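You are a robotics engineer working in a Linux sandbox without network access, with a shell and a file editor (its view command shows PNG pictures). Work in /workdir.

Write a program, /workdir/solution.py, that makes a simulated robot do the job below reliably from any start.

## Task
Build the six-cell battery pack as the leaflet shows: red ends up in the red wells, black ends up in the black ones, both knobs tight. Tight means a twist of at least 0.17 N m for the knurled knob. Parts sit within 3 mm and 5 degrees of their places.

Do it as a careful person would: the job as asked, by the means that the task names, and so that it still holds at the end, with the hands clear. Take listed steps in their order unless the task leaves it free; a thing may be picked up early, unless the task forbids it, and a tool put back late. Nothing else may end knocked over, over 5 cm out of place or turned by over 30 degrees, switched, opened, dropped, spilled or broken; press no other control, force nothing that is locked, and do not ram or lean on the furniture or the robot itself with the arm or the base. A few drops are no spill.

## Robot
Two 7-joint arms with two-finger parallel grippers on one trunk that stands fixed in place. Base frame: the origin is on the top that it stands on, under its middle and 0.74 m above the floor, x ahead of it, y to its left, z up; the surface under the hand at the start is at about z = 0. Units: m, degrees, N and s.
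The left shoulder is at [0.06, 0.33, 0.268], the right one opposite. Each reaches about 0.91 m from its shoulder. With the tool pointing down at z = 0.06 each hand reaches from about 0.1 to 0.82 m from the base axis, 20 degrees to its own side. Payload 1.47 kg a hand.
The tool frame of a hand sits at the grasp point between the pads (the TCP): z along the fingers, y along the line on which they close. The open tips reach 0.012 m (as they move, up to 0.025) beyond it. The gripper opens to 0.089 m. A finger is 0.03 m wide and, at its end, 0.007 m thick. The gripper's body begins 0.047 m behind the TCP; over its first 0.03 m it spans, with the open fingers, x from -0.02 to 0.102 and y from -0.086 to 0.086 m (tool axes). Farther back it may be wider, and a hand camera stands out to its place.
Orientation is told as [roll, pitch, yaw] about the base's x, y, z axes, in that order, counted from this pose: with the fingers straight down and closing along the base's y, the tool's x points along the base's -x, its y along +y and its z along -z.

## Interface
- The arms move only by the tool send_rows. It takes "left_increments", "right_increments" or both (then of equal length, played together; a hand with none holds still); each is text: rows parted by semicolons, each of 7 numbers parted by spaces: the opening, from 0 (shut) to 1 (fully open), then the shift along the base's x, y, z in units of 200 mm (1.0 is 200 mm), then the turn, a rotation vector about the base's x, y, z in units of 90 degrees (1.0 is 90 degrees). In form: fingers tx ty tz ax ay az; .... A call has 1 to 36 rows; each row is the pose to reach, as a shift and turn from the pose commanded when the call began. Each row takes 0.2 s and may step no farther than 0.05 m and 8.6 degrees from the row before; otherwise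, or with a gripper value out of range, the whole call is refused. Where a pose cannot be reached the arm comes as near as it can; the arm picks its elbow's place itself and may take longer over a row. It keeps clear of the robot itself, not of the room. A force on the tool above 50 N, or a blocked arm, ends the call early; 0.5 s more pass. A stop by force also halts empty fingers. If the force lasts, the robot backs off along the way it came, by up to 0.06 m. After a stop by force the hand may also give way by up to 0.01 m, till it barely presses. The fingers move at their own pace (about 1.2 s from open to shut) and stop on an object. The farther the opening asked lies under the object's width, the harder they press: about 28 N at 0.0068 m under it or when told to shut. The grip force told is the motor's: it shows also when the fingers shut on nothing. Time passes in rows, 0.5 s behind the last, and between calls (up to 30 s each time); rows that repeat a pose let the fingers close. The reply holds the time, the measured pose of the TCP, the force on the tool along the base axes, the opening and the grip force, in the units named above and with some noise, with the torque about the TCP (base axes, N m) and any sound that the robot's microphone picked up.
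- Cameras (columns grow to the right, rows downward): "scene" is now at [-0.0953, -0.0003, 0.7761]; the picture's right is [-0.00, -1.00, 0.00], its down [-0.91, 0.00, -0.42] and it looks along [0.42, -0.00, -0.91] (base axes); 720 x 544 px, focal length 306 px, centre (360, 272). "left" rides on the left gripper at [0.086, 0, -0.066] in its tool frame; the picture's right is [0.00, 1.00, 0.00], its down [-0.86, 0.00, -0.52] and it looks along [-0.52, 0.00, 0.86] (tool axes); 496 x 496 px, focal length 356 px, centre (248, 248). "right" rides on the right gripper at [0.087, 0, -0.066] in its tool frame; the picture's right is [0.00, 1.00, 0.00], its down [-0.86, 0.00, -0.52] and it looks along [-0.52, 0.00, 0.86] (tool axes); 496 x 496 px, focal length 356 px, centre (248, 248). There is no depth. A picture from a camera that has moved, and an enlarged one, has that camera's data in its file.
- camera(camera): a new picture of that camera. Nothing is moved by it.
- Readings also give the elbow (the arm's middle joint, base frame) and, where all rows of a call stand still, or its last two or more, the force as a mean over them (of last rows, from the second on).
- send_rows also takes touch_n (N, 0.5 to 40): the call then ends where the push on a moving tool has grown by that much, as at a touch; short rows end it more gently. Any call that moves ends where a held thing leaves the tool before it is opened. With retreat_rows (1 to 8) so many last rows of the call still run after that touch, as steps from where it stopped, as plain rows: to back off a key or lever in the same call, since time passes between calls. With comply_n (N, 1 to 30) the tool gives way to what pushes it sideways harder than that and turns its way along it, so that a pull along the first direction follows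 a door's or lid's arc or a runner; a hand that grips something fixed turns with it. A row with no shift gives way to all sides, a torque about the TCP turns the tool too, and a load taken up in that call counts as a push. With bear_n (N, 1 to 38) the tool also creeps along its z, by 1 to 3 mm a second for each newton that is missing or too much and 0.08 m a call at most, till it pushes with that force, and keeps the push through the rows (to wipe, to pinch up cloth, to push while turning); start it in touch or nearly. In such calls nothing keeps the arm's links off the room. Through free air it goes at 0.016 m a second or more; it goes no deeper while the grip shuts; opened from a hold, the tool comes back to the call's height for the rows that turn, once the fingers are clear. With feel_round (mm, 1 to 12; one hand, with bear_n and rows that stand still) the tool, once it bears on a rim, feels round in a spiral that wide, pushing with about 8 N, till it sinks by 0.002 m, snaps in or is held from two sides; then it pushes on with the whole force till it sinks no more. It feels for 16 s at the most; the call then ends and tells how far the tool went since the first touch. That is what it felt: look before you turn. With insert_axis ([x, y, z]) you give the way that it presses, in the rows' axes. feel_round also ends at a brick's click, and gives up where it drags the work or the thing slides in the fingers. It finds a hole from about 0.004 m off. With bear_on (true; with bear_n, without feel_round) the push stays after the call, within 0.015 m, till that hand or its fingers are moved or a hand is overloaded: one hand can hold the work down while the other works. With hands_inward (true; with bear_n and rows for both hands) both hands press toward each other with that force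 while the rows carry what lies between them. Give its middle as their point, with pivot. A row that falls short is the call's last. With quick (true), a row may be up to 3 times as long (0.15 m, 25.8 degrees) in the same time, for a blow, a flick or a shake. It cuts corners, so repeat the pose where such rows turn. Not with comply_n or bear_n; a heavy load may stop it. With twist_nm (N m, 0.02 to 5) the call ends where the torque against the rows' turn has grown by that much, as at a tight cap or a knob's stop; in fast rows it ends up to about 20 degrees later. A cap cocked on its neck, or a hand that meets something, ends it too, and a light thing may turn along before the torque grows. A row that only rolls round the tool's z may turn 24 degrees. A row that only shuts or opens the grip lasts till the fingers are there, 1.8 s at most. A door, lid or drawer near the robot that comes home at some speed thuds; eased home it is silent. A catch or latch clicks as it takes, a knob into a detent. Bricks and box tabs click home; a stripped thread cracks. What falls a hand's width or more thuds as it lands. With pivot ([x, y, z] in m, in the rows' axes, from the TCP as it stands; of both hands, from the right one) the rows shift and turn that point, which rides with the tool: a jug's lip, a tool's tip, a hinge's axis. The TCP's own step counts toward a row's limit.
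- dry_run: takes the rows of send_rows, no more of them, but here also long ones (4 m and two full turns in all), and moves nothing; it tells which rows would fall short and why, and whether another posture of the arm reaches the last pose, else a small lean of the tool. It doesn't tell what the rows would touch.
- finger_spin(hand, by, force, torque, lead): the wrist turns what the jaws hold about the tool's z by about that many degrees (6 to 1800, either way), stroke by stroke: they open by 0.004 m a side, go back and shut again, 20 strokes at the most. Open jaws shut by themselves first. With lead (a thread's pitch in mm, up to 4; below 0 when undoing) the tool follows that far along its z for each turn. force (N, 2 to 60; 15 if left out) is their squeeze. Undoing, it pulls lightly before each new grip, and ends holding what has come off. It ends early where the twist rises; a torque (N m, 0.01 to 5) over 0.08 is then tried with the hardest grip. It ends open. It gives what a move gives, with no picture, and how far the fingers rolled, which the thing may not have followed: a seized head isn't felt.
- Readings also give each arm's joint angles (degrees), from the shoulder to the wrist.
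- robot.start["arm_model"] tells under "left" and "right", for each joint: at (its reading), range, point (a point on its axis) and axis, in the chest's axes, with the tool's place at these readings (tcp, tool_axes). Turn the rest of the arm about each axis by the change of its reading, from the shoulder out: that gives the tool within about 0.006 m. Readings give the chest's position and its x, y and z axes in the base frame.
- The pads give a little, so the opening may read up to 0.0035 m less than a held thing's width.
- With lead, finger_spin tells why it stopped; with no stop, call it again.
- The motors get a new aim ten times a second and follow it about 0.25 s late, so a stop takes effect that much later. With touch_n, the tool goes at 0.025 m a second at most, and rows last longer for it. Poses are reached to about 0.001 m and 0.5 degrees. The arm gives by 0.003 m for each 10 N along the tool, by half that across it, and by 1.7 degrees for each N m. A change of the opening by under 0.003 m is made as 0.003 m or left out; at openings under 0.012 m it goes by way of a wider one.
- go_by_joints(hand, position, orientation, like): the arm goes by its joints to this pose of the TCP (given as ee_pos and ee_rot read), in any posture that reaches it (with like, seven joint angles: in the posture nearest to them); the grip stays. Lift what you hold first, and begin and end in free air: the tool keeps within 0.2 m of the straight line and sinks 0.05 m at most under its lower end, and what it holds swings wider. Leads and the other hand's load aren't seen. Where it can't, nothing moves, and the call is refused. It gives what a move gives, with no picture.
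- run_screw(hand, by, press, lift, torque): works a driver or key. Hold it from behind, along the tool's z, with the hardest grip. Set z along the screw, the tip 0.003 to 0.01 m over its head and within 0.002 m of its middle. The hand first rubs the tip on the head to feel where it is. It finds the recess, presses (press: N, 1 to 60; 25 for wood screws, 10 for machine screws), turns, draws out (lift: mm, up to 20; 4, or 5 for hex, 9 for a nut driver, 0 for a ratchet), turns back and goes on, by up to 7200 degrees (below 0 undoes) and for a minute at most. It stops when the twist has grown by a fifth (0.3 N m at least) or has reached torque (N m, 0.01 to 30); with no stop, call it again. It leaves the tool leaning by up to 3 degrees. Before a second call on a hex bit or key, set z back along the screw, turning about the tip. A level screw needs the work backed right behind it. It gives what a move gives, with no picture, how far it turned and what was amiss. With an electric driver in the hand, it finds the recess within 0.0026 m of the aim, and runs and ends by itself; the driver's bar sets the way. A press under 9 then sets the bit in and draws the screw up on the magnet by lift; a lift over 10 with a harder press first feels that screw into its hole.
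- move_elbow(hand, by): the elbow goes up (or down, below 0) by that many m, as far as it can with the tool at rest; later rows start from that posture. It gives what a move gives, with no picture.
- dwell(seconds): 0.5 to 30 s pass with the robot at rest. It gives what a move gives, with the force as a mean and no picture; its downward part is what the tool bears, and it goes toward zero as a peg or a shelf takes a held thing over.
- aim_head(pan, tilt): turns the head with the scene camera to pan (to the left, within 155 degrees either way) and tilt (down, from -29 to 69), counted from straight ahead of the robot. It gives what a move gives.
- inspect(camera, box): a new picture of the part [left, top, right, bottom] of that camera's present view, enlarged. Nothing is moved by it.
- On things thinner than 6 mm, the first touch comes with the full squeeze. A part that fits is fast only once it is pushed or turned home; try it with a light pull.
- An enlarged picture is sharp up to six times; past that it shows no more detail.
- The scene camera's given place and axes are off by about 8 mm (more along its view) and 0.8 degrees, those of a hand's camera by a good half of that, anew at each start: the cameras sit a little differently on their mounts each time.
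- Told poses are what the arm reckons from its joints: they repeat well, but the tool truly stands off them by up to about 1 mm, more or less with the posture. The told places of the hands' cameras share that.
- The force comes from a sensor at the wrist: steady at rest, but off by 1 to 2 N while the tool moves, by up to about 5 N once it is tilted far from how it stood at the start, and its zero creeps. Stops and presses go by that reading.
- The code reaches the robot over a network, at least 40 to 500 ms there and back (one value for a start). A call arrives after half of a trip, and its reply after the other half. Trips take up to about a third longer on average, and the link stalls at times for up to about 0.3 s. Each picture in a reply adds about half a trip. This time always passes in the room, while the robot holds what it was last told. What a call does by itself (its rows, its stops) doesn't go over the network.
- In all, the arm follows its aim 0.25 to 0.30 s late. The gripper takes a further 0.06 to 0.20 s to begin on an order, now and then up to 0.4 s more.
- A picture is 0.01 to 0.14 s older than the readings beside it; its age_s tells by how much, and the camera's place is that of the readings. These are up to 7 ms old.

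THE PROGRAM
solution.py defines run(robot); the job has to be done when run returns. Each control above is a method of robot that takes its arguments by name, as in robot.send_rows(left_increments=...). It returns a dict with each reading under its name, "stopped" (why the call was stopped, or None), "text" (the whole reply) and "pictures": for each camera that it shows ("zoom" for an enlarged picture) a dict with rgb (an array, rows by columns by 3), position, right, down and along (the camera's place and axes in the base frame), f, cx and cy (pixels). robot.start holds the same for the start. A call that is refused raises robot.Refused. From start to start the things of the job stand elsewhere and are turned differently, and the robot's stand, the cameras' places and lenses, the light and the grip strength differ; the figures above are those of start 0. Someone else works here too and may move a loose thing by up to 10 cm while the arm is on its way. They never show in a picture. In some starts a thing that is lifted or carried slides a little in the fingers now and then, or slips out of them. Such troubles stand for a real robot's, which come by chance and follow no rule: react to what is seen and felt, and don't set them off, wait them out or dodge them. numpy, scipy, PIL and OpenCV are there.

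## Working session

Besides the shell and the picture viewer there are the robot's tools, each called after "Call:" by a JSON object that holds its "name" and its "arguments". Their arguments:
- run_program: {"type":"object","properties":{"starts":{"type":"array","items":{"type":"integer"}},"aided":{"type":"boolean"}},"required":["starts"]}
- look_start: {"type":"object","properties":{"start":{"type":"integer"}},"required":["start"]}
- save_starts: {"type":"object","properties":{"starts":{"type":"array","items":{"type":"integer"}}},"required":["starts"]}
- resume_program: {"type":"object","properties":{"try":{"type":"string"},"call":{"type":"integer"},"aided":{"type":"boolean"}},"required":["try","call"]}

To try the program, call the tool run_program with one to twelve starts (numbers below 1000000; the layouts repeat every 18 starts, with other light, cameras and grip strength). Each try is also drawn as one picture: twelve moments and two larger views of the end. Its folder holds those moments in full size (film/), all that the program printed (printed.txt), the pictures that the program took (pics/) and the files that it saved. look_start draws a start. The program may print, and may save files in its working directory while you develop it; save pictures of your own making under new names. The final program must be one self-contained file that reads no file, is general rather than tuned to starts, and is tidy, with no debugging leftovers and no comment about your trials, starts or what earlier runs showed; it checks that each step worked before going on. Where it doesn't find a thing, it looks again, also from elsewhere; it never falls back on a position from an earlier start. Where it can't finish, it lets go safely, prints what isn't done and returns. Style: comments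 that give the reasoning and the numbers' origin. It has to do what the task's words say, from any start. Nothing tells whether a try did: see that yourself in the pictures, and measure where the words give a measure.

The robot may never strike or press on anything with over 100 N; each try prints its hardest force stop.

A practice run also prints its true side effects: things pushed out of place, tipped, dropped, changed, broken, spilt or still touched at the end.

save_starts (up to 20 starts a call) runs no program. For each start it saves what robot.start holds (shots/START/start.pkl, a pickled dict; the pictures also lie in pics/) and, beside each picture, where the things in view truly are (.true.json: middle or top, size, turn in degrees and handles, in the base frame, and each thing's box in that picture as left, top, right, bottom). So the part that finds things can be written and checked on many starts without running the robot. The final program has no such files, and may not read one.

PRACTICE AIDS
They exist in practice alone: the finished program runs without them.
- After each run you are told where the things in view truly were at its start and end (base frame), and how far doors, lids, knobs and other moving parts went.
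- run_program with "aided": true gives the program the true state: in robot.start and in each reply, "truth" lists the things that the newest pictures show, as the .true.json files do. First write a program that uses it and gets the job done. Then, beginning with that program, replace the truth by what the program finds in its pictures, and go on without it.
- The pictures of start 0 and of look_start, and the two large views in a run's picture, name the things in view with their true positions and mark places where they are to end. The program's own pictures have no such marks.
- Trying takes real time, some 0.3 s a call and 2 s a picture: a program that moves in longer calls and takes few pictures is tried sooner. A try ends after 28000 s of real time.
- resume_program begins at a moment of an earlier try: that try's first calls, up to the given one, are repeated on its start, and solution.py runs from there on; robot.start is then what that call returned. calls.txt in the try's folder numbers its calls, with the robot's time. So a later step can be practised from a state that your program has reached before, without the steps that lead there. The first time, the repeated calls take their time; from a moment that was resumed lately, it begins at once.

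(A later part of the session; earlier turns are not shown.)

Call:
{"name": "run_program", "arguments": {"starts": [99,100,101,102,103,104,105,106,107,108,109,110], "aided": false}}

```text
start 99: the program ran to its end; ended at 1836 s after 951 calls; force stops 0; side effects: none; picture: runs/039_start99/film.png
truly, at the start (base frame, m): round cell middle [0.448, 0.292, 0.047], turned 144.0 degrees; round cell middle [0.255, 0.096, 0.047], turned 55.0 degrees; round cell middle [0.335, 0.165, 0.047], turned 10.0 degrees; round cell middle [0.405, 0.26, 0.047], turned 60.0 degrees; round cell middle [0.405, 0.2, 0.047], turned 110.0 degrees; round cell middle [0.446, 0.02, 0.047], turned 40.0 degrees; cell grid middle [0.405, -0.13, 0.019], turned -90.0 degrees; contact bridge middle [0.278, -0.295, 0.016], turned -5.0 degrees; contact bridge middle [0.328, -0.237, 0.018], turned -31.0 degrees; contact bridge middle [0.451, -0.304, 0.011], turned 75.0 degrees; pack cover middle [0.3, -0.13, 0.025], turned -90.0 degrees; knurled knob middle [0.347, 0.125, 0.019], turned 162.0 degrees; knurled knob middle [0.222, -0.043, 0.013], turned -159.0 degrees; pack leaflet middle [0.598, 0.013, 0.133], turned -91.0 degrees; cell carrier middle [0.32, 0.027, 0.063], turned -90.0 degrees; pack kit board middle [0.35, 0.02, 0.017], turned -90.0 degrees
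truly, at the end (base frame, m): round cell middle [0.308, -0.005, 0.051], turned 43.0 degrees; round cell middle [0.308, 0.045, 0.051], turned -95.0 degrees; round cell middle [0.307, 0.02, 0.051], turned -148.0 degrees; round cell middle [0.332, -0.005, 0.051], turned 35.0 degrees; round cell middle [0.333, 0.045, 0.051], turned -25.0 degrees; round cell middle [0.333, 0.02, 0.051], turned 32.0 degrees; cell grid middle [0.32, 0.02, 0.083], turned -91.0 degrees; contact bridge middle [0.321, -0.005, 0.092], turned -90.0 degrees; pack cover middle [0.32, 0.019, 0.104], turned -90.0 degrees; knurled knob middle [0.32, -0.028, 0.115], turned 154.0 degrees; knurled knob middle [0.32, 0.068, 0.115], turned 56.0 degrees; motor jig middle [0.33, -0.75, 0.043], turned -90.0 degrees; ball bearing middle [0.295, -0.61, 0.023], turned -90.0 degrees; brass spacer middle [0.39, -0.61, 0.024], turned -90.0 degrees; blue plug middle [0.412, 0.698, 0.008], turned -180.0 degrees; stator parts board middle [0.35, -0.56, 0.017], turned -90.0 degrees

start 100: the program ran to its end; ended at 2212 s after 1251 calls; force stops 0; side effects: none; picture: runs/039_start100/film.png
truly, at the start (base frame, m): round cell middle [0.24, 0.316, 0.047], turned -133.0 degrees; round cell middle [0.269, 0.121, 0.047], turned 42.0 degrees; round cell middle [0.335, 0.165, 0.047], turned 10.0 degrees; round cell middle [0.405, 0.26, 0.047], turned 60.0 degrees; round cell middle [0.405, 0.2, 0.047], turned 110.0 degrees; round cell middle [0.38, 0.006, 0.047], turned -116.0 degrees; cell grid middle [0.405, -0.13, 0.019], turned -90.0 degrees; contact bridge middle [0.256, -0.017, 0.018], turned -48.0 degrees; contact bridge middle [0.212, -0.213, 0.011], turned 177.0 degrees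; contact bridge middle [0.356, -0.253, 0.018], turned 80.0 degrees; pack cover middle [0.3, -0.13, 0.025], turned -90.0 degrees; knurled knob middle [0.223, 0.229, 0.014], turned -142.0 degrees; knurled knob middle [0.427, 0.313, 0.019], turned 76.0 degrees; cell carrier middle [0.32, 0.027, 0.063], turned -90.0 degrees; pack leaflet middle [0.598, 0.029, 0.133], turned -89.0 degrees; pack kit board middle [0.35, 0.02, 0.017], turned -90.0 degrees
truly, at the end (base frame, m): round cell middle [0.308, -0.005, 0.051], turned -6.0 degrees; round cell middle [0.332, 0.02, 0.051], turned -35.0 degrees; round cell middle [0.307, 0.02, 0.051], turned -108.0 degrees; round cell middle [0.332, -0.005, 0.051], turned -109.0 degrees; round cell middle [0.332, 0.045, 0.051], turned -13.0 degrees; round cell middle [0.308, 0.045, 0.051], turned 153.0 degrees; cell grid middle [0.32, 0.02, 0.083], turned -90.0 degrees; contact bridge middle [0.32, 0.021, 0.093], turned 91.0 degrees; contact bridge middle [0.401, 0.06, 0.023], turned -90.0 degrees; contact bridge middle [0.32, 0.045, 0.093], turned 90.0 degrees; pack cover middle [0.3, -0.13, 0.025], turned -90.0 degrees; knurled knob middle [0.222, 0.229, 0.013], turned -144.0 degrees; knurled knob middle [0.427, 0.313, 0.019], turned 76.0 degrees; motor jig middle [0.33, -0.75, 0.043], turned -90.0 degrees; ball bearing middle [0.295, -0.61, 0.023], turned -90.0 degrees; brass spacer middle [0.39, -0.61, 0.024], turned -90.0 degrees

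start 101: the program ran to its end; ended at 2471 s after 1246 calls; force stops 0; side effects: none; picture: runs/039_start101/film.png
truly, at the start (base frame, m): round cell middle [0.206, 0.372, 0.011], turned 38.0 degrees; round cell middle [0.242, 0.032, 0.047], turned 111.0 degrees; round cell middle [0.335, 0.165, 0.047], turned 10.0 degrees; round cell middle [0.405, 0.26, 0.047], turned 60.0 degrees; round cell middle [0.405, 0.2, 0.047], turned 110.0 degrees; round cell middle [0.421, 0.036, 0.047], turned 79.0 degrees; cell grid middle [0.42, -0.157, 0.019], turned 94.0 degrees; contact bridge middle [0.225, -0.139, 0.016], turned -113.0 degrees; contact bridge middle [0.33, -0.229, 0.018], turned 16.0 degrees; contact bridge middle [0.378, -0.282, 0.018], turned 4.0 degrees; pack cover middle [0.3, -0.13, 0.025], turned -90.0 degrees; knurled knob middle [0.316, 0.116, 0.019], turned -103.0 degrees; knurled knob middle [0.222, 0.242, 0.013], turned 111.0 degrees; pack leaflet middle [0.608, 0.009, 0.133], turned -88.0 degrees; pack kit board middle [0.35, 0.02, 0.017], turned -90.0 degrees; cell carrier middle [0.32, 0.027, 0.063], turned -90.0 degrees
truly, at the end (base frame, m): round cell middle [0.308, 0.02, 0.051], turned -25.0 degrees; round cell middle [0.333, 0.044, 0.051], turned -87.0 degrees; round cell middle [0.308, -0.005, 0.051], turned 132.0 degrees; round cell middle [0.308, 0.044, 0.051], turned -12.0 degrees; cell grid middle [0.32, 0.02, 0.083], turned 89.0 degrees; contact bridge middle [0.32, -0.005, 0.092], turned 90.0 degrees; contact bridge middle [0.321, 0.02, 0.092], turned 90.0 degrees; pack cover middle [0.32, 0.02, 0.104], turned -91.0 degrees; knurled knob middle [0.321, 0.068, 0.115], turned 159.0 degrees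; knurled knob middle [0.32, -0.028, 0.115], turned 137.0 degrees; motor jig middle [0.33, -0.75, 0.043], turned -90.0 degrees; ball bearing middle [0.295, -0.61, 0.023], turned -90.0 degrees; brass spacer middle [0.39, -0.61, 0.024], turned -90.0 degrees; blue plug middle [0.412, 0.698, 0.008], turned -180.0 degrees; stator parts board middle [0.35, -0.56, 0.017], turned -90.0 degrees; ball bearing middle [0.295, -0.505, 0.023], turned -90.0 degrees

start 102: the program ran to its end; ended at 3046 s after 1547 calls; force stops 0; side effects: none; picture: runs/039_start102/film.png
truly, at the start (base frame, m): round cell middle [0.241, 0.025, 0.047], turned -102.0 degrees; round cell middle [0.194, 0.107, 0.01], turned -93.0 degrees; round cell middle [0.335, 0.115, 0.047], turned 10.0 degrees; round cell middle [0.405, 0.21, 0.047], turned 60.0 degrees; round cell middle [0.405, 0.15, 0.047], turned 110.0 degrees; round cell middle [0.439, -0.204, 0.047], turned 27.0 degrees; cell grid middle [0.414, -0.017, 0.019], turned 96.0 degrees; contact bridge middle [0.265, -0.355, 0.011], turned 96.0 degrees; contact bridge middle [0.385, -0.321, 0.018], turned 118.0 degrees; contact bridge middle [0.419, -0.261, 0.018], turned -8.0 degrees; pack cover middle [0.3, -0.18, 0.025], turned -90.0 degrees; knurled knob middle [0.279, 0.091, 0.019], turned -115.0 degrees; knurled knob middle [0.265, 0.187, 0.019], turned -74.0 degrees; cell carrier middle [0.32, -0.023, 0.063], turned -90.0 degrees; pack kit board middle [0.35, -0.03, 0.017], turned -90.0 degrees; pack leaflet middle [0.598, 0.044, 0.133], turned -87.0 degrees
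truly, at the end (base frame, m): round cell middle [0.307, -0.054, 0.051], turned 61.0 degrees; round cell middle [0.307, -0.029, 0.051], turned 49.0 degrees; round cell middle [0.307, -0.004, 0.051], turned 120.0 degrees; cell grid middle [0.32, -0.029, 0.083], turned 90.0 degrees; contact bridge middle [0.32, -0.054, 0.092], turned 90.0 degrees; pack cover middle [0.32, -0.03, 0.104], turned -90.0 degrees; knurled knob middle [0.32, -0.077, 0.115], turned 21.0 degrees; knurled knob middle [0.32, 0.019, 0.115], turned 57.0 degrees; ball bearing middle [0.295, -0.66, 0.023], turned -90.0 degrees; motor jig middle [0.33, -0.8, 0.043], turned -90.0 degrees; brass spacer middle [0.39, -0.66, 0.024], turned -90.0 degrees; stator parts board middle [0.35, -0.61, 0.017], turned -90.0 degrees; ball bearing middle [0.295, -0.555, 0.023], turned -90.0 degrees; wound stator middle [0.381, -0.581, 0.025], turned -55.0 degrees; axle collar middle [0.295, -0.945, 0.022], turned -90.0 degrees; blue lead middle [0.412, 0.89, 0.003]

start 103: the program ran to its end; ended at 1498 s after 714 calls; force stops 0; side effects: none; picture: runs/039_start103/film.png
truly, at the start (base frame, m): round cell middle [0.257, 0.252, 0.047], turned -49.0 degrees; round cell middle [0.241, -0.128, 0.047], turned -73.0 degrees; round cell middle [0.335, 0.115, 0.047], turned 10.0 degrees; round cell middle [0.405, 0.21, 0.047], turned 60.0 degrees; round cell middle [0.405, 0.15, 0.047], turned 110.0 degrees; round cell middle [0.369, -0.241, 0.047], turned 0.0 degrees; cell grid middle [0.412, -0.128, 0.019], turned -59.0 degrees; contact bridge middle [0.272, -0.325, 0.018], turned -58.0 degrees; contact bridge middle [0.247, 0.015, 0.018], turned 15.0 degrees; contact bridge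 middle [0.437, -0.284, 0.018], turned -21.0 degrees; pack cover middle [0.3, -0.18, 0.025], turned -90.0 degrees; knurled knob middle [0.265, 0.205, 0.019], turned -90.0 degrees; knurled knob middle [0.303, 0.288, 0.013], turned 109.0 degrees; cell carrier middle [0.32, -0.023, 0.063], turned -90.0 degrees; pack kit board middle [0.35, -0.03, 0.017], turned -90.0 degrees; pack leaflet middle [0.612, -0.092, 0.133], turned -88.0 degrees
truly, at the end (base frame, m): round cell middle [0.307, -0.055, 0.051], turned 7.0 degrees; round cell middle [0.307, -0.029, 0.051], turned 28.0 degrees; round cell middle [0.332, -0.054, 0.051], turned 57.0 degrees; round cell middle [0.332, -0.005, 0.051], turned 114.0 degrees; round cell middle [0.307, -0.005, 0.051], turned 101.0 degrees; cell grid middle [0.32, -0.029, 0.083], turned 90.0 degrees; contact bridge middle [0.32, -0.054, 0.092], turned 90.0 degrees; pack cover middle [0.32, -0.03, 0.104], turned -91.0 degrees; knurled knob middle [0.32, 0.018, 0.115], turned 105.0 degrees; knurled knob middle [0.32, -0.078, 0.115], turned -16.0 degrees; ball bearing middle [0.295, -0.66, 0.023], turned -90.0 degrees; motor jig middle [0.33, -0.8, 0.043], turned -90.0 degrees; brass spacer middle [0.39, -0.66, 0.024], turned -90.0 degrees; stator parts board middle [0.35, -0.61, 0.017], turned -90.0 degrees; ball bearing middle [0.295, -0.555, 0.023], turned -90.0 degrees; blue plug middle [0.412, 0.648, 0.008], turned -180.0 degrees

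start 104: the program ran to its end; ended at 1615 s after 699 calls; force stops 0; side effects: none; picture: runs/039_start104/film.png
truly, at the start (base frame, m): round cell middle [0.187, 0.258, 0.047], turned -69.0 degrees; round cell middle [0.207, 0.118, 0.047], turned -132.0 degrees; round cell middle [0.285, 0.165, 0.047], turned 10.0 degrees; round cell middle [0.355, 0.26, 0.047], turned 60.0 degrees; round cell middle [0.355, 0.2, 0.047], turned 110.0 degrees; round cell middle [0.388, 0.07, 0.047], turned 176.0 degrees; cell grid middle [0.355, -0.13, 0.019], turned -90.0 degrees; contact bridge middle [0.389, -0.235, 0.018], turned 146.0 degrees; contact bridge middle [0.307, -0.291, 0.016], turned 5.0 degrees; contact bridge middle [0.318, -0.229, 0.018], turned 83.0 degrees; pack cover middle [0.25, -0.13, 0.025], turned -90.0 degrees; knurled knob middle [0.194, -0.004, 0.019], turned 146.0 degrees; knurled knob middle [0.188, 0.051, 0.019], turned 32.0 degrees; pack leaflet middle [0.549, -0.035, 0.133], turned -94.0 degrees; cell carrier middle [0.27, 0.027, 0.063], turned -90.0 degrees; pack kit board middle [0.3, 0.02, 0.017], turned -90.0 degrees
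truly, at the end (base frame, m): round cell middle [0.257, -0.005, 0.051], turned -60.0 degrees; round cell middle [0.257, 0.045, 0.051], turned 36.0 degrees; round cell middle [0.281, -0.005, 0.051], turned -173.0 degrees; round cell middle [0.282, 0.045, 0.051], turned -125.0 degrees; round cell middle [0.257, 0.019, 0.051], turned -55.0 degrees; round cell middle [0.282, 0.02, 0.051], turned 146.0 degrees; cell grid middle [0.269, 0.02, 0.083], turned -90.0 degrees; pack cover middle [0.269, 0.019, 0.104], turned -90.0 degrees; knurled knob middle [0.269, 0.068, 0.115], turned -13.0 degrees; knurled knob middle [0.269, -0.028, 0.115], turned -13.0 degrees; motor jig middle [0.28, -0.75, 0.043], turned -90.0 degrees; ball bearing middle [0.245, -0.61, 0.023], turned -90.0 degrees; blue plug middle [0.362, 0.698, 0.008], turned -180.0 degrees; brass spacer middle [0.34, -0.61, 0.024], turned -90.0 degrees; axle collar middle [0.245, -0.895, 0.022], turned -90.0 degrees; stator parts board middle [0.3, -0.56, 0.017], turned -90.0 degrees

start 105: the program ran to its end; ended at 1580 s after 725 calls; force stops 0; side effects: none; picture: runs/039_start105/film.png
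truly, at the start (base frame, m): round cell middle [0.305, 0.24, 0.047], turned 89.0 degrees; round cell middle [0.302, 0.185, 0.047], turned -164.0 degrees; round cell middle [0.335, 0.115, 0.047], turned 10.0 degrees; round cell middle [0.405, 0.21, 0.047], turned 60.0 degrees; round cell middle [0.405, 0.15, 0.047], turned 110.0 degrees; round cell middle [0.431, -0.044, 0.047], turned 100.0 degrees; cell grid middle [0.405, -0.18, 0.019], turned -90.0 degrees; contact bridge middle [0.432, -0.348, 0.014], turned -124.0 degrees; contact bridge middle [0.285, -0.324, 0.018], turned 134.0 degrees; contact bridge middle [0.232, -0.141, 0.018], turned -27.0 degrees; pack cover middle [0.3, -0.18, 0.025], turned -90.0 degrees; knurled knob middle [0.393, 0.296, 0.012], turned -4.0 degrees; knurled knob middle [0.255, -0.058, 0.019], turned 132.0 degrees; cell carrier middle [0.32, -0.023, 0.063], turned -90.0 degrees; pack kit board middle [0.35, -0.03, 0.017], turned -90.0 degrees; pack leaflet middle [0.604, 0.038, 0.133], turned -89.0 degrees
truly, at the end (base frame, m): round cell middle [0.308, -0.005, 0.051], turned 121.0 degrees; round cell middle [0.307, -0.055, 0.051], turned -73.0 degrees; round cell middle [0.307, -0.03, 0.051], turned 39.0 degrees; round cell middle [0.332, -0.005, 0.051], turned 86.0 degrees; round cell middle [0.333, -0.055, 0.051], turned 86.0 degrees; round cell middle [0.333, -0.031, 0.051], turned -163.0 degrees; cell grid middle [0.32, -0.03, 0.083], turned -90.0 degrees; pack cover middle [0.32, -0.03, 0.104], turned -90.0 degrees; knurled knob middle [0.32, -0.078, 0.115], turned -51.0 degrees; knurled knob middle [0.32, 0.018, 0.115], turned 47.0 degrees; ball bearing middle [0.295, -0.66, 0.023], turned -90.0 degrees; yellow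 plug middle [0.332, 0.72, 0.006], turned 180.0 degrees; motor jig middle [0.33, -0.8, 0.043], turned -90.0 degrees; brass spacer middle [0.39, -0.66, 0.024], turned -90.0 degrees; stator parts board middle [0.35, -0.61, 0.017], turned -90.0 degrees; ball bearing middle [0.295, -0.555, 0.023], turned -90.0 degrees

start 106: the program ran to its end; ended at 1521 s after 751 calls; force stops 0; side effects: none; picture: runs/039_start106/film.png
truly, at the start (base frame, m): round cell middle [0.29, 0.263, 0.047], turned -150.0 degrees; round cell middle [0.333, 0.064, 0.047], turned -81.0 degrees; round cell middle [0.335, 0.115, 0.047], turned 10.0 degrees; round cell middle [0.405, 0.21, 0.047], turned 60.0 degrees; round cell middle [0.405, 0.15, 0.047], turned 110.0 degrees; round cell middle [0.39, 0.056, 0.047], turned 116.0 degrees; cell grid middle [0.405, -0.18, 0.019], turned -90.0 degrees; contact bridge middle [0.274, -0.319, 0.018], turned -120.0 degrees; contact bridge middle [0.376, -0.314, 0.018], turned 110.0 degrees; contact bridge middle [0.226, -0.228, 0.016], turned -125.0 degrees; pack cover middle [0.3, -0.18, 0.025], turned -90.0 degrees; knurled knob middle [0.222, 0.201, 0.013], turned 118.0 degrees; knurled knob middle [0.29, 0.108, 0.019], turned -136.0 degrees; cell carrier middle [0.32, -0.023, 0.063], turned -90.0 degrees; pack leaflet middle [0.589, -0.16, 0.133], turned -91.0 degrees; pack kit board middle [0.35, -0.03, 0.017], turned -90.0 degrees
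truly, at the end (base frame, m): round cell middle [0.332, -0.03, 0.051], turned 36.0 degrees; round cell middle [0.308, -0.005, 0.051], turned -84.0 degrees; round cell middle [0.307, -0.03, 0.051], turned -100.0 degrees; round cell middle [0.333, -0.005, 0.051], turned -84.0 degrees; round cell middle [0.332, -0.055, 0.051], turned -23.0 degrees; round cell middle [0.308, -0.055, 0.051], turned 59.0 degrees; cell grid middle [0.32, -0.03, 0.083], turned -90.0 degrees; pack cover middle [0.321, -0.03, 0.104], turned -90.0 degrees; knurled knob middle [0.32, -0.078, 0.115], turned 4.0 degrees; knurled knob middle [0.32, 0.018, 0.115], turned -148.0 degrees; ball bearing middle [0.295, -0.66, 0.023], turned -90.0 degrees; motor jig middle [0.33, -0.8, 0.043], turned -90.0 degrees; brass spacer middle [0.39, -0.66, 0.024], turned -90.0 degrees; stator parts board middle [0.35, -0.61, 0.017], turned -90.0 degrees; ball bearing middle [0.295, -0.555, 0.023], turned -90.0 degrees; wound stator middle [0.381, -0.581, 0.025], turned -55.0 degrees

start 107: the program ran to its end; ended at 1510 s after 780 calls; force stops 0; side effects: none; picture: runs/039_start107/film.png
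truly, at the start (base frame, m): round cell middle [0.301, 0.385, 0.047], turned -174.0 degrees; round cell middle [0.245, 0.224, 0.047], turned -19.0 degrees; round cell middle [0.335, 0.265, 0.047], turned 10.0 degrees; round cell middle [0.405, 0.36, 0.047], turned 60.0 degrees; round cell middle [0.405, 0.3, 0.047], turned 110.0 degrees; round cell middle [0.418, 0.084, 0.047], turned 88.0 degrees; cell grid middle [0.4, -0.068, 0.019], turned -166.0 degrees; contact bridge middle [0.24, 0.017, 0.018], turned -20.0 degrees; contact bridge middle [0.277, -0.141, 0.018], turned 129.0 degrees; contact bridge middle [0.433, -0.156, 0.018], turned 117.0 degrees; pack cover middle [0.3, -0.03, 0.025], turned -90.0 degrees; knurled knob middle [0.284, 0.276, 0.019], turned 69.0 degrees; knurled knob middle [0.407, 0.425, 0.019], turned -3.0 degrees; pack leaflet middle [0.588, 0.151, 0.133], turned -91.0 degrees; cell carrier middle [0.32, 0.127, 0.063], turned -90.0 degrees; pack kit board middle [0.35, 0.12, 0.017], turned -90.0 degrees
truly, at the end (base frame, m): round cell middle [0.307, 0.145, 0.051], turned 151.0 degrees; round cell middle [0.308, 0.096, 0.051], turned -73.0 degrees; round cell middle [0.308, 0.12, 0.051], turned -167.0 degrees; round cell middle [0.332, 0.146, 0.051], turned -124.0 degrees; round cell middle [0.333, 0.096, 0.051], turned -47.0 degrees; cell grid middle [0.32, 0.12, 0.083], turned 90.0 degrees; pack cover middle [0.32, 0.121, 0.104], turned -90.0 degrees; knurled knob middle [0.32, 0.168, 0.115], turned 38.0 degrees; knurled knob middle [0.32, 0.072, 0.115], turned 176.0 degrees; axle collar middle [0.295, -0.795, 0.022], turned -90.0 degrees; rotor bell middle [0.385, -0.8, 0.033], turned -90.0 degrees; motor jig middle [0.33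, -0.65, 0.043], turned -90.0 degrees; rotor parts board middle [0.35, -0.84, 0.017], turned -90.0 degrees; ball bearing middle [0.295, -0.51, 0.023], turned -90.0 degrees; brass spacer middle [0.39, -0.51, 0.024], turned -90.0 degrees; green plug middle [0.252, 0.989, 0.006], turned 180.0 degrees

start 108: the program ran to its end; ended at 2018 s after 878 calls; force stops 0; side effects: none; picture: runs/039_start108/film.png
truly, at the start (base frame, m): round cell middle [0.143, 0.077, 0.01], turned -93.0 degrees; round cell middle [0.138, 0.167, 0.011], turned -92.0 degrees; round cell middle [0.285, 0.165, 0.047], turned 10.0 degrees; round cell middle [0.355, 0.26, 0.047], turned 60.0 degrees; round cell middle [0.355, 0.2, 0.047], turned 110.0 degrees; round cell middle [0.379, 0.112, 0.047], turned -93.0 degrees; cell grid middle [0.371, 0.0, 0.019], turned -86.0 degrees; contact bridge middle [0.267, -0.296, 0.016], turned 17.0 degrees; contact bridge middle [0.177, -0.078, 0.016], turned -52.0 degrees; contact bridge middle [0.385, -0.252, 0.018], turned -160.0 degrees; pack cover middle [0.25, -0.13, 0.025], turned -90.0 degrees; knurled knob middle [0.255, 0.29, 0.019], turned 110.0 degrees; pack leaflet middle [0.552, 0.0, 0.133], turned -92.0 degrees; blue plug middle [0.362, 0.698, 0.008], turned 180.0 degrees; red plug middle [0.242, 0.709, 0.007], turned 180.0 degrees; yellow plug middle [0.282, 0.77, 0.006], turned 180.0 degrees
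truly, at the end (base frame, m): round cell middle [0.257, -0.005, 0.051], turned -48.0 degrees; round cell middle [0.257, 0.02, 0.051], turned 145.0 degrees; round cell middle [0.257, 0.045, 0.051], turned -111.0 degrees; cell grid middle [0.269, 0.02, 0.083], turned -90.0 degrees; pack cover middle [0.27, 0.02, 0.104], turned -90.0 degrees; knurled knob middle [0.269, 0.068, 0.115], turned -144.0 degrees; knurled knob middle [0.27, -0.028, 0.115], turned 156.0 degrees; motor jig middle [0.28, -0.75, 0.043], turned -90.0 degrees; yellow plug middle [0.282, 0.77, 0.006], turned 180.0 degrees; red plug middle [0.242, 0.709, 0.007], turned 180.0 degrees; ball bearing middle [0.245, -0.61, 0.023], turned -90.0 degrees; blue plug middle [0.362, 0.698, 0.008], turned 180.0 degrees; brass spacer middle [0.34, -0.61, 0.024], turned -90.0 degrees; axle collar middle [0.245, -0.895, 0.022], turned -90.0 degrees; stator parts board middle [0.3, -0.56, 0.017], turned -90.0 degrees; white plug middle [0.322, 0.899, 0.007], turned 180.0 degrees

start 109: the program ran to its end; ended at 1608 s after 830 calls; force stops 0; side effects: none; picture: runs/039_start109/film.png
truly, at the start (base frame, m): round cell middle [0.264, 0.067, 0.047], turned 94.0 degrees; round cell middle [0.332, 0.264, 0.016], turned 10.0 degrees; round cell middle [0.335, 0.065, 0.047], turned 10.0 degrees; round cell middle [0.405, 0.16, 0.047], turned 60.0 degrees; round cell middle [0.405, 0.1, 0.047], turned 110.0 degrees; round cell middle [0.406, -0.03, 0.047], turned -166.0 degrees; cell grid middle [0.411, -0.155, 0.019], turned 105.0 degrees; contact bridge middle [0.257, -0.385, 0.018], turned -63.0 degrees; contact bridge middle [0.373, -0.35, 0.018], turned -12.0 degrees;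 contact bridge middle [0.219, -0.219, 0.013], turned 153.0 degrees; pack cover middle [0.3, -0.23, 0.025], turned -90.0 degrees; knurled knob middle [0.251, 0.194, 0.019], turned 38.0 degrees; knurled knob middle [0.239, -0.079, 0.019], turned 80.0 degrees; pack leaflet middle [0.599, -0.132, 0.133], turned -93.0 degrees; cell carrier middle [0.32, -0.073, 0.063], turned -90.0 degrees; pack kit board middle [0.35, -0.08, 0.017], turned -90.0 degrees
truly, at the end (base frame, m): round cell middle [0.308, -0.105, 0.051], turned 149.0 degrees; round cell middle [0.307, -0.08, 0.051], turned 36.0 degrees; round cell middle [0.332, -0.105, 0.051], turned 56.0 degrees; round cell middle [0.333, -0.054, 0.051], turned 102.0 degrees; round cell middle [0.308, -0.055, 0.051], turned -161.0 degrees; cell grid middle [0.32, -0.08, 0.083], turned 90.0 degrees; pack cover middle [0.32, -0.08, 0.104], turned -90.0 degrees; knurled knob middle [0.319, -0.032, 0.115], turned -148.0 degrees; knurled knob middle [0.32, -0.128, 0.115], turned 123.0 degrees; ball bearing middle [0.295, -0.71, 0.023], turned -90.0 degrees; brass spacer middle [0.39, -0.71, 0.024], turned -90.0 degrees; ball bearing middle [0.295, -0.605, 0.023], turned -90.0 degrees; stator parts board middle [0.35, -0.66, 0.017], turned -90.0 degrees; wound stator middle [0.381, -0.631, 0.025], turned -55.0 degrees; motor jig middle [0.33, -0.85, 0.043], turned -90.0 degrees; blue lead middle [0.412, 0.84, 0.003]

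start 110: the program ran to its end; ended at 1878 s after 817 calls; force stops 0; side effects: none; picture: runs/039_start110/film.png
truly, at the start (base frame, m): round cell middle [0.26, 0.267, 0.047], turned -60.0 degrees; round cell middle [0.14, 0.161, 0.01], turned -92.0 degrees; round cell middle [0.285, 0.115, 0.047], turned 10.0 degrees; round cell middle [0.355, 0.21, 0.047], turned 60.0 degrees; round cell middle [0.355, 0.15, 0.047], turned 110.0 degrees; round cell middle [0.394, 0.134, 0.047], turned 103.0 degrees; cell grid middle [0.355, -0.18, 0.019], turned -90.0 degrees; contact bridge middle [0.171, -0.124, 0.014], turned 136.0 degrees; contact bridge middle [0.307, -0.344, 0.016], turned 18.0 degrees; contact bridge middle [0.362, -0.277, 0.018], turned -121.0 degrees; pack cover middle [0.25, -0.18, 0.025], turned -90.0 degrees; knurled knob middle [0.211, 0.293, 0.012], turned -166.0 degrees; knurled knob middle [0.209, -0.007, 0.019], turned 109.0 degrees; pack leaflet middle [0.56, -0.096, 0.133], turned -88.0 degrees; cell carrier middle [0.27, -0.023, 0.063], turned -90.0 degrees; pack kit board middle [0.3, -0.03, 0.017], turned -90.0 degrees
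truly, at the end (base frame, m): round cell middle [0.257, -0.055, 0.051], turned -154.0 degrees; round cell middle [0.282, -0.055, 0.051], turned -77.0 degrees; round cell middle [0.282, -0.005, 0.051], turned -52.0 degrees; round cell middle [0.258, -0.03, 0.051], turned 12.0 degrees; round cell middle [0.257, -0.005, 0.051], turned 39.0 degrees; cell grid middle [0.269, -0.03, 0.083], turned -90.0 degrees; contact bridge middle [0.269, -0.055, 0.092], turned 90.0 degrees; pack cover middle [0.269, -0.03, 0.104], turned -90.0 degrees; knurled knob middle [0.27, -0.078, 0.115], turned -60.0 degrees; knurled knob middle [0.27, 0.018, 0.115], turned -50.0 degrees; ball bearing middle [0.245, -0.66, 0.023], turned -90.0 degrees; brass spacer middle [0.34, -0.66, 0.024], turned -90.0 degrees; motor jig middle [0.28, -0.8, 0.043], turned -90.0 degrees; stator parts board middle [0.3, -0.61, 0.017], turned -90.0 degrees; wound stator middle [0.331, -0.581, 0.025], turned -55.0 degrees; ball bearing middle [0.245, -0.555, 0.023], turned -90.0 degrees
```

```bash
cd /workdir; for r in runs/039_*; do echo "== $r"; grep -E "TROUBLE|PRINT|CRASH|ABORT|GAVE|nudged|rummage" $r/log.txt | grep -v "PRINT Trying" | cut -c1-200; done
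```

```text
== runs/039_start100
2199.9 PRINT Stopped: a bridge could not be put in.
2199.9 GAVE UP a bridge could not be put in
2211.4 PRINT Not done: bridge 3, the cover, knob 1, knob 2
== runs/039_start101
 607.1 rummage cell [401.1  21.8  38. ] None
 642.1 rummage cell [221.1  21.2  38. ] None
 656.5 rummage cell [400.4 221.8  38. ] None
 670.2 rummage cell [220.4 221.2  38. ] None
 699.2 rummage cell [ 401.9 -178.2   38. ] None
 710.7 rummage cell [ 221.9 -178.8   38. ] None
 739.9 rummage cell [399.7 421.8  38. ] None
 753.0 rummage cell [219.7 421.2  38. ] ('(207.0 372.1 10.0|y-141.8 t90.0)', '0.89')
1055.1 TROUBLE the right arm was stopped on its way: stopped in row 8 (right hand): the held thing left the tool; the commanded pose is now the measured one
1071.7 rummage grid [361.7 -58.1 151. ] ('(390.7 -113.1 18.5|y-90.0 t0.0)', '1.00')
1123.6 TROUBLE the grid has moved
1672.1 TROUBLE the right arm was stopped: stopped in row 5 (right hand): the held thing left the tool; the commanded pose is now the measured one
1710.2 rummage knob [216.7 242.5  63.7] ('(209.3 286.5 6.3|y80.4 t79.2)', '0.74')
2471.2 PRINT The pack is built and both knobs are tight.
== runs/039_start102
 486.8 TROUBLE the left arm was stopped: stopped in row 4 (left hand): the held thing left the tool; the commanded pose is now the measured one
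 499.5 rummage cell [336.1 114.5 118.5] ('(336.0 114.4 47.2|y108.1 t180.0)', '0.87')
 970.1 rummage bridge [400.7 -30.5  38. ] None
1024.0 rummage bridge [220.7 -30.4  38. ] None
1052.8 rummage bridge [400.9 169.5  38. ] None
1065.2 rummage bridge [220.9 169.6  38. ] None
1088.5 rummage bridge [ 400.6 -230.5   38. ] None
1100.4 rummage bridge [ 220.6 -230.4   38. ] None
1119.2 rummage bridge [401.1 369.5  38. ] None
1133.1 rummage bridge [221.1 369.6  38. ] None
1155.9 rummage bridge [ 400.4 -430.5   38. ] ('(266.2 -356.5 11.0|y-44.6 t90.0)', '0.72')
1214.6 TROUBLE the right arm was stopped on its way: stopped in row 6 (right hand): the held thing left the tool; the commanded pose is now the measured one
1225.8 rummage bridge [ 401.5 -140.1  128.2] ('(400.3 -167.8 18.7|y-90.7 t180.0)', '0.70')
1335.7 TROUBLE the right arm was stopped on its way: stopped in row 4 (right hand): the held thing left the tool; the commanded pose is now the measured one
1353.0 rummage bridge [ 400.2 -172.9  126.6] ('(433.8 -159.7 18.9|y-81.4 t180.0)', '0.71')
1789.1 TROUBLE the right arm was stopped on its way: stopped in row 4 (right hand): the held thing left the tool; the commanded pose is now the measured one
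1801.7 rummage bridge [ 399.  -129.9   54.3] ('(403.3 -132.6 18.8|y150.1 t180.0)', '0.78')
1856.3 TROUBLE the bridge has moved
2190.4 TROUBLE the right arm was stopped on its way: stopped in row 6 (right hand): the held thing left the tool; the commanded pose is now the measured one
2227.4 rummage bridge [ 399.8 -130.5  122. ] ('(385.6 -120.7 18.0|y151.2 t0.0)', '0.75')
2398.0 TROUBLE the right arm was stopped: stopped in row 3 (right hand): the held thing left the tool; the commanded pose is now the measured one
2410.3 rummage cover [ 300.6 -179.9   62.3] ('(301.0 -180.7 24.5|y-89.9 t0.0)', '0.91')
3046.3 PRINT The pack is built and both knobs are tight.
== runs/039_start103
 548.4 TROUBLE the grid has moved
1497.4 PRINT The pack is built and both knobs are tight.
== runs/039_start104
1614.5 PRINT The pack is built and both knobs are tight.
== runs/039_start105
1580.3 PRINT The pack is built and both knobs are tight.
== runs/039_start106
1521.2 PRINT The pack is built and both knobs are tight.
== runs/039_start107
 355.5 TROUBLE the left arm was stopped on its way: stopped in row 4 (left hand): the held thing left the tool; the commanded pose is now the measured one
 366.3 rummage cell [404.5 299.8 185.2] ('(404.6 300.5 47.5|y-164.4 t180.0)', '0.73')
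1221.5 TROUBLE the left arm was stopped on its way: stopped in row 8 (left hand): the held thing left the tool; the commanded pose is now the measured one
1236.4 rummage knob [346.5 180.9 168.2] ('(356.2 232.0 19.0|y-1.2 t0.0)', '0.96')
1510.3 PRINT The pack is built and both knobs are tight.
== runs/039_start108
 841.3 nudged [-24.2 -14.    0. ] [1.6 0.1 0.2]
1093.7 TROUBLE the bridge has moved
2017.7 PRINT The pack is built and both knobs are tight.
== runs/039_start109
 864.3 rummage bridge [400.6 -80.2  38. ] None
 878.1 rummage bridge [220.6 -80.4  38. ] None
 902.5 rummage bridge [400.4 119.8  38. ] None
 924.6 rummage bridge [220.4 119.6  38. ] None
 944.9 rummage bridge [ 400.8 -280.2   38. ] ('(257.9 -385.1 19.0|y-62.9 t0.0)', '0.83')
1607.5 PRINT The pack is built and both knobs are tight.
== runs/039_start110
1878.1 PRINT The pack is built and both knobs are tight.
== runs/039_start99
 997.5 TROUBLE the left arm was stopped on its way: stopped in row 8 (left hand): the held thing left the tool; the commanded pose is now the measured one
1011.2 rummage knob [321.   69.8 154.8] ('(345.2 123.6 18.6|y-5.8 t180.0)', '0.96')
1515.7 TROUBLE the right arm was stopped: stopped in row 4 (right hand): the held thing left the tool; the commanded pose is now the measured one
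1531.6 rummage knob [400.5 -81.4  61. ] ('(399.6 -81.8 19.0|y-3.2 t0.0)', '1.00')
1836.4 PRINT The pack is built and both knobs are tight.
```

```bash
cd /workdir; grep -nE "DONE|examined|DIRECT|STAGE|review|confirm|survey" runs/039_start100/log.txt | awk -F: '$1>0' | cut -c1-230 | tail -n 75
```

```text
749:1049.4 examined bridge (402.9 59.6 22.7|y118.0 t90.0) 0.91 was (401.6 59.5 22.8|y40.5 t90.1)
750:1049.4 STAGE bridge l c4.0 w13 gap6 at[ 0.  0. 27.] lean+0/+0 yaw0 -> (400 59 t89) lean+0/+0 yaw0
756:1064.9 confirm d[-0.8  0.1 -0.1] r[-0.  0.  0.] 0.94
778:1096.0 examined bridge (400.9 59.2 22.7|y114.2 t90.0) 0.92 was (400.1 59.3 22.8|y-167.4 t89.9)
779:1096.0 STAGE bridge l c4.1 w13 gap6 at[ 0.  0. 27.] lean+0/+0 yaw0 -> (400 59 t89) lean+0/+0 yaw0
785:1111.5 confirm d[-1.2  0.1 -0.1] r[-0.   0.   0.1] 0.92
807:1142.5 examined bridge (402.7 59.5 22.6|y113.4 t90.0) 0.93 was (400.6 59.2 23.0|y-55.4 t90.0)
808:1142.5 STAGE bridge l c4.1 w13 gap6 at[ 0.  0. 27.] lean+0/+0 yaw0 -> (400 59 t89) lean+0/+0 yaw0
814:1157.8 confirm d[-1.1  0.1 -0.1] r[-0.  0.  0.] 0.93
835:1187.6 examined bridge (403.1 59.6 22.8|y109.6 t90.0) 0.92 was (400.7 59.4 23.0|y22.9 t90.0)
836:1187.6 STAGE bridge l c4.0 w13 gap6 at[ 0.  0. 27.] lean+0/+0 yaw0 -> (400 59 t89) lean+0/+0 yaw0
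842:1202.8 confirm d[-0.8  0.  -0.1] r[-0.   0.   0.1] 0.95
866:1235.9 examined bridge (403.1 59.7 23.0|y107.0 t90.0) 0.90 was (401.3 59.4 22.8|y-120.8 t89.8)
867:1235.9 STAGE bridge l c4.0 w13 gap6 at[ 0.  0. 27.] lean+0/+0 yaw0 -> (400 59 t89) lean+0/+0 yaw0
873:1251.2 confirm d[-0.8  0.1 -0.1] r[-0.   0.   0.1] 0.95
893:1280.2 examined bridge (402.1 59.6 22.6|y125.6 t90.0) 0.93 was (401.2 59.5 22.8|y147.8 t90.3)
894:1280.2 STAGE bridge l c4.1 w13 gap6 at[ 0.  0. 27.] lean+0/+0 yaw0 -> (400 59 t89) lean+0/+0 yaw0
900:1295.5 confirm d[-1.2  0.1 -0.1] r[-0.  0.  0.] 0.93
922:1326.2 examined bridge (402.2 59.3 22.7|y109.6 t90.0) 0.94 was (401.3 59.5 22.8|y-23.9 t89.9)
923:1326.2 STAGE bridge l c4.0 w13 gap6 at[ 0.  0. 27.] lean+0/+0 yaw0 -> (400 59 t89) lean+0/+0 yaw0
929:1341.8 confirm d[-0.7  0.2 -0.1] r[-0.  0.  0.] 0.93
950:1371.8 examined bridge (401.3 59.5 22.8|y118.2 t90.0) 0.92 was (400.2 59.3 23.2|y151.9 t90.2)
951:1371.8 STAGE bridge l c4.1 w13 gap6 at[ 0.  0. 27.] lean+0/+0 yaw0 -> (400 59 t89) lean+0/+0 yaw0
957:1387.2 confirm d[-1.  -0.1 -0.1] r[-0.  0.  0.] 0.93
980:1419.0 examined bridge (401.9 59.6 22.8|y108.9 t90.0) 0.92 was (400.8 59.5 23.2|y64.5 t90.3)
981:1419.0 STAGE bridge l c4.1 w13 gap6 at[ 0.  0. 27.] lean+0/+0 yaw0 -> (400 59 t89) lean+0/+0 yaw0
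987:1433.6 confirm d[-0.7  0.3 -0.1] r[-0.  0.  0.] 0.92
1007:1462.4 examined bridge (401.5 59.1 22.8|y111.1 t90.0) 0.92 was (400.6 59.6 23.3|y160.4 t90.1)
1008:1462.4 STAGE bridge l c4.1 w13 gap6 at[ 0.  0. 27.] lean+0/+0 yaw0 -> (400 59 t89) lean+0/+0 yaw0
1014:1477.6 confirm d[-0.7  0.  -0.1] r[-0.  0.  0.] 0.93
1037:1509.9 examined bridge (402.1 59.5 22.6|y114.3 t90.0) 0.94 was (401.2 59.6 22.9|y-117.5 t89.8)
1038:1509.9 STAGE bridge l c4.1 w13 gap6 at[ 0.  0. 27.] lean+0/+0 yaw0 -> (400 59 t89) lean+0/+0 yaw0
1044:1525.1 confirm d[-0.9  0.1 -0.1] r[-0.  0.  0.] 0.95
1067:1557.0 examined bridge (400.9 59.8 22.7|y113.5 t90.0) 0.92 was (399.2 59.8 22.6|y146.1 t90.2)
1068:1557.0 STAGE bridge l c4.1 w13 gap6 at[ 0.  0. 27.] lean+0/+0 yaw0 -> (400 59 t89) lean+0/+0 yaw0
1074:1572.4 confirm d[-0.8  0.1 -0.1] r[-0.  0.  0.] 0.95
1096:1603.6 examined bridge (401.3 59.5 22.8|y106.4 t90.0) 0.94 was (400.5 59.9 22.8|y85.6 t90.1)
1097:1603.6 STAGE bridge l c4.1 w13 gap6 at[ 0.  0. 27.] lean+0/+0 yaw0 -> (400 59 t89) lean+0/+0 yaw0
1103:1618.4 confirm d[-0.8  0.3 -0.1] r[-0.   0.   0.1] 0.93
1126:1650.9 examined bridge (401.6 59.6 22.8|y119.7 t90.0) 0.93 was (400.6 59.4 22.9|y-135.4 t89.8)
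1127:1650.9 STAGE bridge l c4.1 w13 gap6 at[ 0.  0. 27.] lean+0/+0 yaw0 -> (400 59 t89) lean+0/+0 yaw0
1133:1665.6 confirm d[-1.   0.2 -0.1] r[-0.  0.  0.] 0.94
1154:1695.5 examined bridge (402.0 60.0 22.9|y102.3 t90.0) 0.92 was (401.1 60.1 22.7|y160.9 t90.0)
1155:1695.5 STAGE bridge l c4.1 w13 gap6 at[ 0.  0. 27.] lean+0/+0 yaw0 -> (400 59 t89) lean+0/+0 yaw0
1161:1710.8 confirm d[-0.9  0.2 -0.1] r[-0.  0.  0.] 0.93
1182:1740.3 examined bridge (402.1 59.5 22.8|y125.4 t90.0) 0.90 was (401.3 59.6 23.0|y156.5 t90.1)
1183:1740.3 STAGE bridge l c4.1 w13 gap6 at[ 0.  0. 27.] lean+0/+0 yaw0 -> (400 59 t89) lean+0/+0 yaw0
1189:1755.5 confirm d[-0.7 -0.1 -0.1] r[-0.  0.  0.] 0.94
1210:1785.5 examined bridge (401.6 59.3 22.8|y119.2 t90.0) 0.93 was (400.9 59.6 23.1|y-139.1 t89.9)
1211:1785.5 STAGE bridge l c4.1 w13 gap6 at[ 0.  0. 27.] lean+0/+0 yaw0 -> (400 59 t89) lean+0/+0 yaw0
1217:1800.8 confirm d[-0.6 -0.  -0.1] r[-0.   0.   0.1] 0.94
1241:1834.3 examined bridge (401.2 59.2 22.7|y126.0 t90.0) 0.93 was (400.5 59.4 23.1|y-76.1 t89.8)
1242:1834.3 STAGE bridge l c4.1 w13 gap6 at[ 0.  0. 27.] lean+0/+0 yaw0 -> (400 59 t89) lean+0/+0 yaw0
1248:1849.7 confirm d[-0.9  0.1 -0.1] r[-0.   0.   0.1] 0.92
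1270:1880.9 examined bridge (402.6 59.3 22.7|y115.7 t90.0) 0.91 was (401.2 59.3 23.0|y-33.2 t90.0)
1271:1880.9 STAGE bridge l c4.0 w13 gap6 at[ 0.  0. 27.] lean+0/+0 yaw0 -> (400 59 t89) lean+0/+0 yaw0
1277:1896.2 confirm d[-0.9  0.3 -0.1] r[-0.  0.  0.] 0.95
1299:1927.0 examined bridge (402.2 59.3 22.5|y112.1 t90.0) 0.92 was (401.5 59.3 23.2|y106.0 t90.1)
1300:1927.0 STAGE bridge l c4.1 w13 gap6 at[ 0.  0. 27.] lean+0/+0 yaw0 -> (400 59 t89) lean+0/+0 yaw0
1306:1942.5 confirm d[-0.7  0.2 -0.1] r[-0.   0.   0.1] 0.95
1329:1974.9 examined bridge (401.2 59.7 22.4|y112.3 t90.0) 0.94 was (400.3 59.7 23.1|y98.9 t90.3)
1330:1974.9 STAGE bridge l c4.1 w13 gap6 at[ 0.  0. 27.] lean+0/+0 yaw0 -> (400 59 t89) lean+0/+0 yaw0
1336:1990.7 confirm d[-1.2  0.1 -0.1] r[-0.   0.   0.1] 0.92
1360:2024.0 examined bridge (402.2 59.0 22.7|y109.7 t90.0) 0.93 was (400.8 59.2 22.9|y-72.5 t89.9)
1361:2024.0 STAGE bridge l c4.0 w13 gap6 at[ 0.  0. 27.] lean+0/+0 yaw0 -> (400 59 t89) lean+0/+0 yaw0
1367:2038.9 confirm d[-0.8 -0.1 -0.1] r[-0.   0.   0.1] 0.94
1391:2071.8 examined bridge (401.7 59.5 22.8|y112.9 t90.0) 0.94 was (400.5 59.9 23.0|y-162.7 t89.9)
1392:2071.8 STAGE bridge l c4.1 w13 gap6 at[ 0.  0. 27.] lean+0/+0 yaw0 -> (400 59 t89) lean+0/+0 yaw0
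1398:2085.7 confirm d[-0.9  0.  -0.1] r[-0.   0.   0.1] 0.95
1420:2116.7 examined bridge (401.6 59.3 22.6|y124.7 t90.0) 0.91 was (400.4 59.2 23.3|y1.5 t90.0)
1421:2116.7 STAGE bridge l c4.1 w13 gap6 at[ 0.  0. 27.] lean+0/+0 yaw0 -> (400 59 t89) lean+0/+0 yaw0
1427:2130.4 confirm d[-0.8 -0.2 -0.1] r[-0.   0.   0.1] 0.94
1451:2164.0 examined bridge (400.6 59.4 22.9|y111.7 t90.0) 0.90 was (400.4 59.9 23.0|y171.5 t90.0)
1452:2164.0 STAGE bridge l c4.1 w13 gap6 at[ 0.  0. 27.] lean+0/+0 yaw0 -> (400 59 t89) lean+0/+0 yaw0
1458:2177.5 confirm d[-0.8  0.1 -0. ] r[-0.  0.  0.] 0.93
```

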